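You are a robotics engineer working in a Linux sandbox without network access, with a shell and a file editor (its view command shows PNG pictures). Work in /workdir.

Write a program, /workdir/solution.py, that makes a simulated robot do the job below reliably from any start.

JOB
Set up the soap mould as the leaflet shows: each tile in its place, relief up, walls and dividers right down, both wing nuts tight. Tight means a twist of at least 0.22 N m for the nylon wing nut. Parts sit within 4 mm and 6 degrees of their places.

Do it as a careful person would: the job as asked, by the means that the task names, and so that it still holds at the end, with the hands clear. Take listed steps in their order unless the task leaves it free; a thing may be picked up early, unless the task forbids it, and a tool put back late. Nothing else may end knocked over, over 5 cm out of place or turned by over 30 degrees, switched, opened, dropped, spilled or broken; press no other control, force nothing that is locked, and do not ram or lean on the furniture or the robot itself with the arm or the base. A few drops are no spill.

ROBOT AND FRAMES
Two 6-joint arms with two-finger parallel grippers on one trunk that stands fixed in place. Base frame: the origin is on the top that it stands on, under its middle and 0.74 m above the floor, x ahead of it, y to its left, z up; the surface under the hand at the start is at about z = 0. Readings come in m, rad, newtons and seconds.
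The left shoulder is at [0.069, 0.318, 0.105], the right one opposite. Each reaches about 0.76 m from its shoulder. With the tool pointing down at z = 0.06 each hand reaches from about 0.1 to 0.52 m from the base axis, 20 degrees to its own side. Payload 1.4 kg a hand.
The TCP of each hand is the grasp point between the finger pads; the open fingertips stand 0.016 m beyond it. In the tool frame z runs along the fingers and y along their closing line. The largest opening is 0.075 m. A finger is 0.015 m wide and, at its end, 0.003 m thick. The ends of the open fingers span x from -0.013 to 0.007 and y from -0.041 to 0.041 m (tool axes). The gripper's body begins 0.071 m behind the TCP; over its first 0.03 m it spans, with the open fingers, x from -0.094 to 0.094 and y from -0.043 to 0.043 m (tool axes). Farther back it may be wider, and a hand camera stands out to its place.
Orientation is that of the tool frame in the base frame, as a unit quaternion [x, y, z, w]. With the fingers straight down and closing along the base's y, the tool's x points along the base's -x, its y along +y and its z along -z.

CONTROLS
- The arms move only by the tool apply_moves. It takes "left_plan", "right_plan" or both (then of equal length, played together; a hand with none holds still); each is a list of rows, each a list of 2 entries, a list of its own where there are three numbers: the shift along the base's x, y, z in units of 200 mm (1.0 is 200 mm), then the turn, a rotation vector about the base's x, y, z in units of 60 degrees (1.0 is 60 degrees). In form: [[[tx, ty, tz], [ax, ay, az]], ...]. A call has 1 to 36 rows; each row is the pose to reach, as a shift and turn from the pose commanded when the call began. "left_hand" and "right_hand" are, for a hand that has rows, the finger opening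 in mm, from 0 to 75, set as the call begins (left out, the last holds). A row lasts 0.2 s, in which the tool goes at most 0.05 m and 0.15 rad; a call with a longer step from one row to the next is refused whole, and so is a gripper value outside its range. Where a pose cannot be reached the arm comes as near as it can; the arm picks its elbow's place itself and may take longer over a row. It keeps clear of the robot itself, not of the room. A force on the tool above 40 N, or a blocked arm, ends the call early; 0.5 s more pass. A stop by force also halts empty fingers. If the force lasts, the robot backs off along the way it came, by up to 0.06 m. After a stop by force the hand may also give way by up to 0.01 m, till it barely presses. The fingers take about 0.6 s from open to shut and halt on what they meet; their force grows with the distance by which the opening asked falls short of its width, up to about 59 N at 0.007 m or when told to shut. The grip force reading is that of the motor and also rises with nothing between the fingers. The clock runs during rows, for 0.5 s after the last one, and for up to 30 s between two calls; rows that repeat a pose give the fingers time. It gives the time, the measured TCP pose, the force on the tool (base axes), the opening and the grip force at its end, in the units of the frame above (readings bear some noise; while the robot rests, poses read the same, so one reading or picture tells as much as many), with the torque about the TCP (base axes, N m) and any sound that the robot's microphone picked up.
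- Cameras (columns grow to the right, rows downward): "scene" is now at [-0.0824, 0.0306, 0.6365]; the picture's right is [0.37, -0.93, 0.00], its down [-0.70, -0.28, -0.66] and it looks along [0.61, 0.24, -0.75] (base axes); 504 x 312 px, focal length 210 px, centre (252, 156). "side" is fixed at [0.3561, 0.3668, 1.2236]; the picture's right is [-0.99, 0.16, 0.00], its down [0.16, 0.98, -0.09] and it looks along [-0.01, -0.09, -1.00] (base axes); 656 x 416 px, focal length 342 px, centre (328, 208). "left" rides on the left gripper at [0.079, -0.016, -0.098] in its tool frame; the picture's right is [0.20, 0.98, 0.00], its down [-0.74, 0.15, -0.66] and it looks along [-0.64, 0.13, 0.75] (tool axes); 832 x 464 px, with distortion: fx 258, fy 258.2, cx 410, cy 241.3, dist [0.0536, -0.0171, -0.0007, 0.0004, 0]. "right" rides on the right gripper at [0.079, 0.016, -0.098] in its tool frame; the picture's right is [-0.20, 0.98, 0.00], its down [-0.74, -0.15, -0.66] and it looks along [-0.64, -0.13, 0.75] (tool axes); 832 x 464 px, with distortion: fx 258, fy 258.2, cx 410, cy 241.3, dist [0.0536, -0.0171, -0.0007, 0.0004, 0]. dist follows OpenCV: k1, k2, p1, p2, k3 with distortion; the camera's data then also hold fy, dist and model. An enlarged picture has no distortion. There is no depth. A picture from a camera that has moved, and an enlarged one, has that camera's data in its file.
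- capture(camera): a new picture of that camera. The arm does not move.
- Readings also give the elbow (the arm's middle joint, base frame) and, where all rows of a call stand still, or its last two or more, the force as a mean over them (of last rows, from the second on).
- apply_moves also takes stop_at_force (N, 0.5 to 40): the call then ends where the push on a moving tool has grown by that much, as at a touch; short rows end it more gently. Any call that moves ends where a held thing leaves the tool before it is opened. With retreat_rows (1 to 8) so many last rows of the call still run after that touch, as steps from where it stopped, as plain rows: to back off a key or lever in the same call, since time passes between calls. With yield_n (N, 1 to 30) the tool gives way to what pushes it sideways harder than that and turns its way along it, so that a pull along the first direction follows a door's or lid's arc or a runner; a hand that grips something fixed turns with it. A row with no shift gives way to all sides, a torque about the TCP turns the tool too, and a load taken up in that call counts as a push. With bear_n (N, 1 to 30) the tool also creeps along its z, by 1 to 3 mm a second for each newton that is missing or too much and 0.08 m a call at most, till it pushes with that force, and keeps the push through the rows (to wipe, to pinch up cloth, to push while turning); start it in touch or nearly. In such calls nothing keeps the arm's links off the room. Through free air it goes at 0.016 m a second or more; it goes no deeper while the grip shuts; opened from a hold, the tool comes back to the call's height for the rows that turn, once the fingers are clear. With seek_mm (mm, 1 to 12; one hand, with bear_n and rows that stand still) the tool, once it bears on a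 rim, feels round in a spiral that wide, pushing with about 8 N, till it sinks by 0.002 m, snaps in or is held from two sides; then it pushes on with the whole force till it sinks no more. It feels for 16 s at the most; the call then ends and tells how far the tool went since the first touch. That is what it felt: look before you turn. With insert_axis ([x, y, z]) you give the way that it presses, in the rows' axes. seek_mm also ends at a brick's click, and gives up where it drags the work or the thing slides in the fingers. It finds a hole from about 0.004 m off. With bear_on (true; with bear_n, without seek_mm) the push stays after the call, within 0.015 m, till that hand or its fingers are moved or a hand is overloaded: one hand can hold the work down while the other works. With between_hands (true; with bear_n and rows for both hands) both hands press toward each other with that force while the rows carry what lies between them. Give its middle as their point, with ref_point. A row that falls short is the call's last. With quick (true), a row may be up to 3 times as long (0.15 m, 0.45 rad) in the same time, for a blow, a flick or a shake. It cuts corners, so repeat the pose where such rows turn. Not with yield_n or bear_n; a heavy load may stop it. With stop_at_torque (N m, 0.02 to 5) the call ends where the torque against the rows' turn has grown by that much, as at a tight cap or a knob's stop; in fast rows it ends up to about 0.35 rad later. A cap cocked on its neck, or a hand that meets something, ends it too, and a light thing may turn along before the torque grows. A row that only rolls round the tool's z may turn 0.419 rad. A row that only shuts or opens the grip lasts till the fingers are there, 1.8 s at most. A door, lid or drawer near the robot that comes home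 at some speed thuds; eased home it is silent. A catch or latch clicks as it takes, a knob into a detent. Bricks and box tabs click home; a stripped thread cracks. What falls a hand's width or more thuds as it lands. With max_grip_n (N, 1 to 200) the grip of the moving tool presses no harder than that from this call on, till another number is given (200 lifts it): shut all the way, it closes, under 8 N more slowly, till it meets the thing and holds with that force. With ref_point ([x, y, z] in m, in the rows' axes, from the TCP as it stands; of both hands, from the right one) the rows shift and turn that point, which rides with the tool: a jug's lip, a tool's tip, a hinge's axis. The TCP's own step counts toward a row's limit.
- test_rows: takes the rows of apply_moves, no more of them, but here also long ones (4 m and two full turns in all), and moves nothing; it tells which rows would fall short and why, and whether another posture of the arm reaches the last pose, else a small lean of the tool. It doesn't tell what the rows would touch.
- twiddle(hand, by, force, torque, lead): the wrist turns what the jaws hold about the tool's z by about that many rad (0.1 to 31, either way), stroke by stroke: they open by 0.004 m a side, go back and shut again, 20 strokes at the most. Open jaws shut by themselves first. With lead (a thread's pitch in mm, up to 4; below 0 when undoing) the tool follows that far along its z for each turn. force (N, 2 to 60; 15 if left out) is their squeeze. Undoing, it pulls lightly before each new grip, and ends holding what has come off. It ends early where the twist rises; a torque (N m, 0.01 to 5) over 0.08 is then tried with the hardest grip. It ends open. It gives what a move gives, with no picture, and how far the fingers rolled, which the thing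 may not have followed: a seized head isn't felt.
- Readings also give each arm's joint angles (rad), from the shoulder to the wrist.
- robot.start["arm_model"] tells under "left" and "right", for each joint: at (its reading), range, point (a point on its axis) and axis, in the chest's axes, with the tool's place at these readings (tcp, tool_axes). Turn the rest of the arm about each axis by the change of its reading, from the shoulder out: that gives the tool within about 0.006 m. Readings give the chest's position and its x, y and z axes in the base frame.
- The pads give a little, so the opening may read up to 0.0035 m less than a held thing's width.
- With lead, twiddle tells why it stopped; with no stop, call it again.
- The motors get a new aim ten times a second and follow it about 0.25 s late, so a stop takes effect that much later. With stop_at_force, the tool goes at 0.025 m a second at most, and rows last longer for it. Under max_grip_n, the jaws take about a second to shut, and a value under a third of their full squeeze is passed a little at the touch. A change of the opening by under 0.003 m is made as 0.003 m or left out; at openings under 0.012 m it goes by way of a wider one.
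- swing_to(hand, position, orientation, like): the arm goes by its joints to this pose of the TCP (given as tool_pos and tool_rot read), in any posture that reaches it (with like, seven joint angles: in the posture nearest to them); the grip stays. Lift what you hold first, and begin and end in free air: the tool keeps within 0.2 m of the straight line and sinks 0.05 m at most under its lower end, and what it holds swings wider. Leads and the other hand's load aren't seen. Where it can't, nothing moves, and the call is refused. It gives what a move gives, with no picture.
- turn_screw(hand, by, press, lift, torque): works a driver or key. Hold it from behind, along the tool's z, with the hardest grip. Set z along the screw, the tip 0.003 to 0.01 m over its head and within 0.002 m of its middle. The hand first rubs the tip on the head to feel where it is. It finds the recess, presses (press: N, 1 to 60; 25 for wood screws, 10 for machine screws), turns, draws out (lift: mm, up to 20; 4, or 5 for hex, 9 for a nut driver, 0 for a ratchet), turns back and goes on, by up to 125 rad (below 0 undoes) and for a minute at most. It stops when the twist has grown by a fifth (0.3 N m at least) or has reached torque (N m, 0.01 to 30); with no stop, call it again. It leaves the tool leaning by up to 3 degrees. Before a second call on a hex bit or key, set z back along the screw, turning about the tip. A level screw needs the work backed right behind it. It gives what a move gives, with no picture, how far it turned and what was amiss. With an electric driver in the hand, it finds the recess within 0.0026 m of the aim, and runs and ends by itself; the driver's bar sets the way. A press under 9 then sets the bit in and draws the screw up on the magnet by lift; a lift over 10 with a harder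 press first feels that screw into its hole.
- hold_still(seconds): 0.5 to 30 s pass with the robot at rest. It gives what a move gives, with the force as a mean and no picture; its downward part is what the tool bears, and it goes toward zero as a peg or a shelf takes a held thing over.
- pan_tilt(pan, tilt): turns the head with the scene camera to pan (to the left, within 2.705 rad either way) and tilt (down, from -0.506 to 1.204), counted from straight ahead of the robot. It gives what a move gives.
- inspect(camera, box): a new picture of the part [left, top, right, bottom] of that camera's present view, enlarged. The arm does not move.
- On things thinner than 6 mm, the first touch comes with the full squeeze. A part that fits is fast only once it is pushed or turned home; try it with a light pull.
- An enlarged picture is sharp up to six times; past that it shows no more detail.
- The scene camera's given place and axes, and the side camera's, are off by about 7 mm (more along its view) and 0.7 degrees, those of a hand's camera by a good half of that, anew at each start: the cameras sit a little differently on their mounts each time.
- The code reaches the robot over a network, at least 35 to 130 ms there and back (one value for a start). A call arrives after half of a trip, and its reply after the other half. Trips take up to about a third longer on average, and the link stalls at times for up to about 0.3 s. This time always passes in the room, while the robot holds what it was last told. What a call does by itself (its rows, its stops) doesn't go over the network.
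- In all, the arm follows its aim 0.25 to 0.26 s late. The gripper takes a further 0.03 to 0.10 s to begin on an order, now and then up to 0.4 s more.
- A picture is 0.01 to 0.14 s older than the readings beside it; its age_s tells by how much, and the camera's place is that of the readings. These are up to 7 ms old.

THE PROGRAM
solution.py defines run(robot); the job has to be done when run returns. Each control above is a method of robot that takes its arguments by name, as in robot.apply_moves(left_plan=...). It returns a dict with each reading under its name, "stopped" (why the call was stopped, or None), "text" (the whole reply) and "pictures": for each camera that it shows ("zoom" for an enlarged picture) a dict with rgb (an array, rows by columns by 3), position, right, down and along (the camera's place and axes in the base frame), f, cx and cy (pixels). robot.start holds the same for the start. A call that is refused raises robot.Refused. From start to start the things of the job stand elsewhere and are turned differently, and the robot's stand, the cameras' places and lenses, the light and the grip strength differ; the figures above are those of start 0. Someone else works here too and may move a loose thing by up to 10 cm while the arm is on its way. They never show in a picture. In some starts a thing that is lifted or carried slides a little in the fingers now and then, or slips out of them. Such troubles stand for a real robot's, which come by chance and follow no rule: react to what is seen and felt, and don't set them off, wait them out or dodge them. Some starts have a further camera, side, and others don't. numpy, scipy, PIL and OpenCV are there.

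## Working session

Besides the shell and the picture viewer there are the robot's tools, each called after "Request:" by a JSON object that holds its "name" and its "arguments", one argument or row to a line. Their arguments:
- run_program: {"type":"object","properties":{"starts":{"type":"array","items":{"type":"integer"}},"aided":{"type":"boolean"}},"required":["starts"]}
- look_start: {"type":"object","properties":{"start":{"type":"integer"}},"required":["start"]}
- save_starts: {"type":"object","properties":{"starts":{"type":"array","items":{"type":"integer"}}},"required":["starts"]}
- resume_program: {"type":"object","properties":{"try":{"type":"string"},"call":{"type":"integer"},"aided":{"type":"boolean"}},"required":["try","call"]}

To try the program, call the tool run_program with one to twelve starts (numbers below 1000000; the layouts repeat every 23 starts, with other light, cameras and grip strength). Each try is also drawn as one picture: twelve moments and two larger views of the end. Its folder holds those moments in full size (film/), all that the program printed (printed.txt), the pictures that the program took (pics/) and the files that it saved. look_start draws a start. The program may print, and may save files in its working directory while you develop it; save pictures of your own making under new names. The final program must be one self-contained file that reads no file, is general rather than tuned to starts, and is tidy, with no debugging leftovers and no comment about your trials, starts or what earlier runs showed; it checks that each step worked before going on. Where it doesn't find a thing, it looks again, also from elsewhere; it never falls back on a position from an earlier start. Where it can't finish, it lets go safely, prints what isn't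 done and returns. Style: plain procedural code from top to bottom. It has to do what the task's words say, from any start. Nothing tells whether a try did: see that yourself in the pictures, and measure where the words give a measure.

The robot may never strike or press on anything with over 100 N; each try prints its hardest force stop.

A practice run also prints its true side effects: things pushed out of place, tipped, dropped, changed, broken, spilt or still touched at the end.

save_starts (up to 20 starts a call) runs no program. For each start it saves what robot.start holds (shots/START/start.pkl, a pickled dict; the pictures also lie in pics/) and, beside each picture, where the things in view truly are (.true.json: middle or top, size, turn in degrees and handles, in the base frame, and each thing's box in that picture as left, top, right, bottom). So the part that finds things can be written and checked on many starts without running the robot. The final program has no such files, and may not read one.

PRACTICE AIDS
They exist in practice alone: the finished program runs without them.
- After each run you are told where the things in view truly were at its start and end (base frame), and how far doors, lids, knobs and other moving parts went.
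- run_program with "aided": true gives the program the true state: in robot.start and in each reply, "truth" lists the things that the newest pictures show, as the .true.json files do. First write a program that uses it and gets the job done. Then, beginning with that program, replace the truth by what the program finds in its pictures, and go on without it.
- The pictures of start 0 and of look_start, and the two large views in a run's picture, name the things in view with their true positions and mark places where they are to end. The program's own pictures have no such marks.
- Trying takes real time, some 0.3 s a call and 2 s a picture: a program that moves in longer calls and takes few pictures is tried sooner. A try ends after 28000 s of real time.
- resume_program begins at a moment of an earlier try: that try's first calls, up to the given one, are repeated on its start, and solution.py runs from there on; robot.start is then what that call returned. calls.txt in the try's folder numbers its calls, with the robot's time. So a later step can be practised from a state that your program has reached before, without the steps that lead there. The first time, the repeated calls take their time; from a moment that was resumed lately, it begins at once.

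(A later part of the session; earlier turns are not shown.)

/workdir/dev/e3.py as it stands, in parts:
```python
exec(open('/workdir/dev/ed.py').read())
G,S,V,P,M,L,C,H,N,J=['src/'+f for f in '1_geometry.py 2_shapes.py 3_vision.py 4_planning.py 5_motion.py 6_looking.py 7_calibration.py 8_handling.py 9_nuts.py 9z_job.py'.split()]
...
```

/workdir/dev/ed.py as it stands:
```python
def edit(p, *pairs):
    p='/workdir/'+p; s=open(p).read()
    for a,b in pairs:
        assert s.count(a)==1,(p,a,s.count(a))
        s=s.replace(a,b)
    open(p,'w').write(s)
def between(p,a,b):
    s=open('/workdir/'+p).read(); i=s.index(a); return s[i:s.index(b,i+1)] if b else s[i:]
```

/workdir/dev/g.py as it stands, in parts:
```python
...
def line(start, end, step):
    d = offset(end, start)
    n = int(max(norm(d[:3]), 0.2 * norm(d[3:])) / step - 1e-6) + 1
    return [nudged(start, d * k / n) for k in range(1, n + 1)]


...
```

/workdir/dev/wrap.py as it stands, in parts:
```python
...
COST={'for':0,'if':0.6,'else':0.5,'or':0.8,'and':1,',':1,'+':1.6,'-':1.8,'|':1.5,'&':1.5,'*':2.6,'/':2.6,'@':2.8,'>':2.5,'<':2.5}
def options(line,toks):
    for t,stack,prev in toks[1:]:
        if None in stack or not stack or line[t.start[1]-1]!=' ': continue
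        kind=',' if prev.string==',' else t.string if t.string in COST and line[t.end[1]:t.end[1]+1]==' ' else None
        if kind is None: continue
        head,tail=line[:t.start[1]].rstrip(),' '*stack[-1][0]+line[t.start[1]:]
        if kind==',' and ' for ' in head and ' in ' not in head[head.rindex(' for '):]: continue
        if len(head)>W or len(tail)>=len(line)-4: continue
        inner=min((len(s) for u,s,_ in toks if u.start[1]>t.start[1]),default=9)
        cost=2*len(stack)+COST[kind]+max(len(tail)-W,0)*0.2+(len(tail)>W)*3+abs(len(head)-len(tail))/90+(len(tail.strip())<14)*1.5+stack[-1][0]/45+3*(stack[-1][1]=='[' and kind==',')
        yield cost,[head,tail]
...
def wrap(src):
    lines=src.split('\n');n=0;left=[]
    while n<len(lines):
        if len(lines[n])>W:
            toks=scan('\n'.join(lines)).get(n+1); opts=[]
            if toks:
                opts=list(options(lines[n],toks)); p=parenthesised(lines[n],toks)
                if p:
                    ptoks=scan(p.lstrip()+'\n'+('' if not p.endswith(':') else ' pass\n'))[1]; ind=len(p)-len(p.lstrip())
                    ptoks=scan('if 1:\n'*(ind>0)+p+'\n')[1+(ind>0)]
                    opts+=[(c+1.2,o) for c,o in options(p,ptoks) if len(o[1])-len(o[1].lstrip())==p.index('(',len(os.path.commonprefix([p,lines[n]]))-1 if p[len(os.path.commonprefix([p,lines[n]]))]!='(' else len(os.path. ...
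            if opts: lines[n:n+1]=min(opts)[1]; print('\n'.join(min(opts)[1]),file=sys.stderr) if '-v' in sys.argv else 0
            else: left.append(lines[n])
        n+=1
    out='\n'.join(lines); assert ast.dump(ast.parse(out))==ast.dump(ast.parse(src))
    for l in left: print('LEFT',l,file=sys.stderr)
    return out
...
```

```bash
cd /workdir; diff dev/f.py dev/g.py | grep '^>' | cut -c3- | sed 's/^    //' | head -150
```

```text
              np.pi / 2 + s * np.arcsin(np.clip(M[..., 1, 2], -1, 1)), -s * np.arctan2(M[..., 1, 0], M[..., 1, 1])],
             -1)
"block": shape([("pine", cuboid(-10, 15, -51, 51, 0, 50)), bore(50, 3.75),
                ("hole", cuboid(-14.7, -10, -2.9, 2.9, 0.5, 49.5))]
FINGER_MASKS = {k: shape([("unknown",
                       [(x + np.sign(x) * 1.2, y + k * (1 if abs(y) > 1 else -1), z + 1.2) for x, y, z in corners])
CATCHES = {**dict.fromkeys(TILES, (0.006,)), "wall": (0.013, 0.008),
       "block": (0.076, 0.05, 0.013), "long divider": (0.05, 0.013),
over = {"wall": [rx(np.pi / 2), rx(-np.pi / 2)],
        "block": [ry(np.pi / 2), ry(-np.pi / 2)], "cleat": [ry(np.pi / 2), ry(np.pi)],
flat = resting(kind, rot(np.cross(up, [0, 0, 1]) / np.sinc(np.arccos(min(up[2], 1)) / np.pi)) @ T[:3, :3],
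               *apply(T, middle(kind))[:2])
return {"body": body, "parent": parent, "nominal": nominal, "sigma": sigma,
        "frame": pose(p=nominal[:3, 3]) if frame is None else frame}
stray = max(np.median(norm(places(d[:50], view, points) - places(d[:1], view, points)))
            for view, points, _, _ in seen)
for z, back, thickness in ((-16, -30, 9), (-23, -34, 12), (-31, -40, 15),
                           (-39, -48, 19), (-47, -58, 23), (-55, -72, 27)):
PALM_BALLS = np.vstack([grid(np.linspace(-62, -6, 4), np.linspace(-42, 42, 5), [-80],
                         17), grid([-86], np.linspace(-42, 42, 5), [-73], 17),
            (pose(), [[-0.05, -0.04, 0], [0.025, 0.04, 0.115]]),
            (pose(), [[-0.05, -0.055, 0], [0.055, 0.055, 0.04]])]
BODY_BOXES = np.array([[(-102, -60, -97), (11, 60, -57)], [(-94, -50, -290), (6, 50, -97)],
                   [(0, -41, -140), (108, 41, -78)]]) / 1000
        blocks = blocks + [block_at(T, box)
                           for box in (solid["boxes"] if name in ("base", "rack") else [solid["box"]])]
        gap[near] = np.minimum(gap[near],
                               (norm(np.maximum(out, 0)) + np.minimum(out.max(2), 0) - radius[near]).min(1))
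ways = [(height, 0, (0, 1))
        for height in (0, 0.07, 0.11, 0.15, 0.19, 0.24, 0.3)] + [(0.19, 0.5, (0, 1)), (0.3, 0.9, (0, 1))]
pad = np.array([(x, 0, z) for z in np.arange(15, -20, -2.0)
                for x in np.arange(6.5, -5 - 0.79 * (16 - z), -2.0)]) / 1000
    ways = [(1, box, at((-18, 0, 18), [0], (3.8, 6.5, 9.2)),
             70), (0, box, at([0], (-10, 0, 10), (3.8, 6.5, 9.2)), 70)]
    ways = [(1, box, at((-85, -60, -18, 0, 18, 60, 85), [0], [25]),
             150), (2, box, on_edges((-128, -100, -70, -35, 0, 35, 70, 100, 128), 4.5), 90)]
    ways = [(0, box, at([0], (-30, -15, 0, 15, 30), (18, 25, 32)),
             150), (2, box, at((-3, 3), (-36, -20, 20, 36), [25]), 150)]
    ways = [(1, box, at((-70, -12, 0, 12, 70), [0], (18, 25, 32)),
             150), (2, box, on_edges((-100, -80, -58, -12, 12, 58, 80, 100), 1.2), 20)]
    ways = [(1, box, at((-36, -28, -20, -12, 12, 20, 28, 36), [0], (18, 27, 34)),
             150), (2, box, on_edges((-46, -32, -18, 18, 32, 46), 1.2), 20)]
    ways = [(0, box, at([0], (-60, -40, -20, 0, 20, 40, 60), (13, 16, 19)),
             90), (2, box, at((-5, 5), (-45, -20, 20, 45), [17]), 120)]
return np.min([clearance(tools @ shift(0, 0, -back), hand_balls(arm, width), around, 0.012, False)
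               for back in (0, 0.02, 0.045)], 0)
margin = np.min([joints_for(job, arm, T)[1]
                 for T in (tools, shift(0, 0, lift) @ tools, tools @ shift(0, 0, -0.025))], 0)
return np.where((margin > 0.025) & (lean < 1.1),
                0.1 / np.clip(margin + 0.02, 0.01, 0.3) + (lean / 0.6) ** 2, np.inf)
costs = np.array([reach_cost(job, arm, tools, ENTRY[kind] + 0.008 if seat else 0.025)
                  for arm in ARMS]) + table["cost"] / 2
        room, over_bench = room_for_hand(arm, tools[k], width,
                                         around), clearance(tools[k], hand_balls(arm, width), {}, 0.004)
        cramped = ((1 if seat else 3) * (1 - room / 0.012) ** 2
                   + 2 * np.maximum(1 - room / 0.0015, 0) + 0.4 * (1 - over_bench / 0.004) ** 2)
    gap = norm(tools[:, :3, 3]
               - failed["tool"][:3, 3]) / 0.03 + norm((tools[:, :3, :3] - failed["tool"][:3, :3]).reshape(-1, 9))
common = np.argsort(table["cost"] + 9 * ~table["upright"] * (kind != "nut")
                    + np.random.default_rng(0).random(len(table["cost"])))
    put, take = (np.vstack([bench_costs(job, kind, poses[n:n + 100], k) for n in range(0, len(poses), 100)])
                 for poses in (held, rest))
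        over_bench[tilt] = np.where(clearance(row, hand_balls("left", 0.05), {}) > 0.0002,
                                    GRASPS[kind]["cost"][k] / 2, np.inf)
        going = clearance(inv(tools[n]) @ given["tool"] @ back,
                          hand_balls(given["arm"], min(given["width"] + HAND_OVER_GAP, 0.075)),
    room += [clearance(poses, hand_balls(arm, 0.06),
                       near), room_for_arm(job, arm, joints_for(job, arm, poses)[0], near)]
airborne = pose(Rotation.random(12000, rng).as_matrix(),
                rng.uniform((0.18, -0.25, 0.08), (0.46, 0.3, 0.26), (12000, 3)))
    margin = np.minimum(margin_to_meet(job, ARMS[1 - a], goals[:, None] @ table["tool"][k]),
                        margin_to_meet(job, ARMS[a], reached[a])[:, None])
    cost = np.where(margin > 0.08, 0.3 / np.clip(margin, 0.01, 0.4),
                    np.inf) + (12 * centre[:, 2] + 2 * over_mould)[:, None]
    options += [{"name": name, "grasp": given, "goal": goals[n],
                 "next grasp": grasp_at(kind, 1 - a, k[m]), "cost": cost[n, m]} for n, m in zip(*best)]
    if clearance(plan["goal"][None], part_balls(kind, pose()),
                 around)[0] > 0.025 and room_to_meet(job, tools, around) > 0.022:
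closing = np.vstack([rng.choice(np.vstack([narrow, -narrow]),
                                n // 3), rz(rng.uniform(0, 2 * np.pi, n - n // 3))[:, 1]])
fitness = (skew / 0.4) ** 2 + (norm(tips - 0.008 * along - apply(T, middle(kind)))
                               / (0.005 + 0.25 * half.max())) ** 2
        room = np.minimum(room_for_hand(arm, tools[k], width, around),
                          room_for_arm(job, arm, joints_for(job, arm, tools[k])[0], around))
choices = [[(level, level), (T[:3, :3], level)]] + [[(R @ turn[:3, :3],) * 2 for turn in alike(kind)]
                                                    for R in rest_turns(kind)]
        plan = {"name": name, "grasp": grasp_at(kind, a, g),
                "goal": goals[k], "seat": seats[n][1], "cost": total.min()}
    if glide(job, arm, [nudged(aim(job, arm), np.r_[error[:2] / 2, down, error[3:] / 2])],
             step=0.005, stop_at_force=20):
    around["blocks"] = (around["blocks"] + hand_blocks(tool(job, other), opening(job, other))
                        + link_blocks(job, other, joints(job, other)))
        note(job, job["robot"].swing_to(hand=arm, position=T[:3, 3].tolist(),
                                        orientation=Rotation.from_matrix(T[:3, :3]).as_quat().tolist(),
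return job["robot"].inspect(camera="scene" if camera == "head"
                            else camera, box=[int(b) for b in box])["pictures"]["zoom"]
return ([lens["cx"], lens["cy"]]
        + lens["f"] * seen[:, :2] / np.maximum(seen[:, 2:], 0.01)) / lens["rgb"].shape[1::-1]
robot = [(new, solid, local) if name == old else ("bench", solid, poses[name] @ local)
         for name, solid, local in scene[len(bench_scene(job)):]]
        return prior(name, "base", pose(rz(heading(on_base)), np.r_[seat[:2, 3], on_base[2, 3]]),
                     (0.3, 0.3, 3), (2, 2, 10))
    job["joint_error"][arm] = job["joint_error"][arm] + joints_for(job, arm,
                                                                   result["poses"][arm])[0] - joints(job, arm)
shown = ((depth > points[:, 2] - 0.001) & (uv > 0).all(1)
         & (uv < view["size"]).all(1)).reshape(spots.shape[:2]).all(1)
     "long divider": flanked([(x, y, z) for x in (-GROOVE_X, GROOVE_X)
                              for y in (-2, 2) for z in (30, 35, 40, 45)], [8, 0, 0]),
    job["bench colour"][view["source"]] = np.median(sample(view["rgb"], uv[((uv > 0) & (uv < view["size"])).all(1)
                                                                           & ~hidden]), 0)
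view.update(material=np.uint8([MATERIALS.index(m) for m in TINTS])[nearest],
            lit=colour[..., 0] > tints[..., 0].mean(1)[nearest])
xy = np.stack(np.meshgrid(np.arange(low[0], high[0], 0.0013),
                          np.arange(low[1], high[1], 0.0013), indexing="ij"), -1)
depth, material, _ = cast(np.array([0, 0, 8.0]),
                          np.c_[xy.reshape(-1, 2) / 8, -np.ones(xy.size // 2)], [(kind, solid, T)])
hit, own = ((depth < 8).reshape(xy.shape[:2]).astype(np.uint8),
            (material == solid["material"][0]).reshape(xy.shape[:2]))
xy = rng.permutation(xy[np.unique(np.round(xy / (0.012 if kind == "base" else 0.005)),
                                  axis=0, return_index=True)[1]])[:1500]
    world = np.stack(np.broadcast_arrays(d[:, :1] + c * points[:, 0] - s * points[:, 1],
                                         d[:, 1:2] + s * points[:, 0] + c * points[:, 1], points[:, 2]), -1)
    uv = project(view,
                 (world.astype(np.float32) - camera[:3, 3].astype(np.float32)) @ camera[:3, :3].astype(np.float32))
        if (norm(gaps[:, :2])
            + radius * np.abs(np.sin(gaps[:, 2] / (1 + (kind == "nut"))))).min() > 0.006 + 0.12 * radius:
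slots = [job["poses"]["rack"] @ shift(x, y, RACK_TOP)
         for x, y in RACK_SLOTS.get(kind, []) if "rack" in job["poses"]]
return any(kind == other and norm(apply(T, middle(kind)) - place) < 0.025 and job["setbacks"] < when + 3
           for other, place, when in job["in vain"])
found = [(score, T, view) for view in views for R in turns
         for score, T in candidates(job, view, kind, R) if not ruled_out(job, kind, T)]
    poses = search([view], scene, poses, [name], {name}, (2.5, 2.5, 0),
                   (0, 0, 0.15 / norm(np.ptp(SHAPES[kind]["box"], axis=0)) * 1.5))
job["clutter"] = CELL * (cv2.distanceTransform(free, cv2.DIST_L2, 5)
                         - cv2.distanceTransform(1 - free, cv2.DIST_L2, 5)).clip(-250, 250)
R = (rz(bearing) @ ry(-rng.uniform(-0.2, 0.9, n))
     @ rx(rng.uniform(-0.45, 0.45, n)) @ rz(rng.uniform(-1.2, 1.2, n)) @ DOWN)
room = np.minimum(clearance(tools, hand_balls(arm, 0.075), obstacles(job)),
                  room_for_arm(job, arm, q, obstacles(job)))
return sum(result["share"][name] * result["count"][name]
           for name in names) / (sum(result["count"][name] for name in names) + 10)
    start = search([view], scene, poses, [body], names, spread * mm,
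                   spread * degrees, view["pose"] @ shift(0, 0, 0.1))
priors = [prior(view["body"], None, view["pose"], 6, 0.6)
          for view in views] + [belief(job, name, poses) for name in names]
    alone = fit([view], bench_scene(job), start,
                [prior(view["body"], None, start[view["body"]], 10, 2)], names, (2,), 6.0)
sigma = np.r_[0.015, 0.015, 0.004, 0.012, 0.02, 0.02, np.full(6, 0.03), np.repeat([0.007, 0.012] if source == "head"
                                                                                  else [0.004, 0.005], 3)]
```

```bash
cd /workdir; python - <<'E'
exec(open('/workdir/dev/ed.py').read())
edit('dev/wrap.py',("""        inner=min((len(s) for u,s,_ in toks if u.start[1]>t.start[1]),default=9)
        cost=""","""        later=[(len(s),COST[',' if p.string==',' else u.string]) for u,s,p in toks if u.start[1]>t.start[1] and None not in s and line[u.start[1]-1]==' ' and (p.string==',' or u.string in COST)]
        ugly=any(d<len(stack) for d,c in later) and len(tail.strip())-max(tail.strip().rfind(x) for x in ')]}' )>=0 and sum(d<len(stack) for d,c in later)>0 and len(line)-min(u.start[1] for u,s,p in toks if u.start[1]>t.start[1] and len(s)<len(stack))>16
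        cost=7*ugly+"""),
("if opts: lines","if opts and min(opts)[0]>=9: left.append(lines[n])\n            elif opts: lines"),
("if c<6.5]","if c<7.5]"))
E
for f in src/[0-9]*.py; do python dev/wrap.py $f 2>dev/err.txt >dev/w_$(basename $f); echo "## $f"; cut -c6- dev/err.txt | sed 's/^ *//'; done
```

```text
## src/1_geometry.py
## src/2_shapes.py
"block": shape([("pine", cuboid(-10, 15, -51, 51, 0, 50)), bore(50, 3.75), ("hole", cuboid(-14.7, -10, -2.9, 2.9, 0.5, 49.5))]
FINGER_MASKS = {k: shape([("unknown", [(x + np.sign(x) * 1.2, y + k * (1 if abs(y) > 1 else -1), z + 1.2) for x, y, z in corners])
## src/3_vision.py
Gives the poses, each wanted body's share of edge points found and their number, and each moved body's covariance."""
## src/4_planning.py
"""The pose that a part's grasps go by. A lying nut may have rolled onto a wing; the hand follows that slope only a little."""
# A plan names a part, a grasp and the part's goal. There it goes into a seat, to the other hand's next grasp, or onto the bench.
"""The least gap that both arms, with their tools at these poses or drawn back, keep from all else and from each other's links."""
options += [{"name": name, "grasp": given, "goal": goals[n], "next grasp": grasp_at(kind, 1 - a, k[m]), "cost": cost[n, m]} for n, m in zip(*best)]
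"""Any grip that gets hold of a part, askew if need be: for one that lies too far off or too awkwardly. None if there is none."""
## src/5_motion.py
"""Takes the arm to the joint angles q, over and around what is on the bench. An idle other arm is put to rest first."""
## src/6_looking.py
"""How well a part's edges were found. A glossy black nut never shows all of its own, nor does a cleat over its shadow."""
"""Adds to a view the material that each pixel shows, judged against the bench's colour and its brightness nearby."""
job["bench colour"][view["source"]] = np.median(sample(view["rgb"], uv[((uv > 0) & (uv < view["size"])).all(1) & ~hidden]), 0)
## src/7_calibration.py
## src/7z_fallen.py
"""Points spread over the faces of a part's bulk, and for each the outward normal times the area that it stands for."""
"""For every second pixel: whether it speaks for (1) or against (-1) the part showing there, and the depth of the known things."""
"""Likely poses for a part that may lie anyhow, on the bench or on other things, judged by the materials in the views."""
tipping = np.max([np.where(turned_feet @ way > -0.003, gaps, 1).min(1) for way in rz(np.arange(8) * np.pi / 4)[:, 0]], 0) + centre[:, 2]
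## src/8_handling.py
"""Takes the part and lifts it, unless it is a wall that needs just a push. Gives False if it lies so differently that a new plan is needed."""
"""Fits the hand, the mould and a part that is held or has just been put down to pictures from the hand and the head."""
"""Where to take a part that is at T and goes to goal, allowing for how the walls, grooves and slots that take it truly stand."""
along = np.clip(np.mean([(to_goal @ T)[0, 3] for T in placed_of(job, "wall")]) - ends[:, 0].mean(), -0.0005, 0.0005) + ends[:, 0].mean()
## src/9_nuts.py
"""Turns the hand about the stud to a heading, once the jaws are as asked. Shortens the stroke where the arm falls short."""
"""Turns a nut that sits on its stud, stroke by stroke, till it is tight on the cleat or has dragged the cleat askew."""
## src/9z_job.py
"""Fits the rack and its dividers as one, taking what looked like the long divider for either row. Gives their merits."""
"""Goes through the leaflet's steps, and takes stock after each setback. Ends when all is done or nothing comes of many tries."""
```

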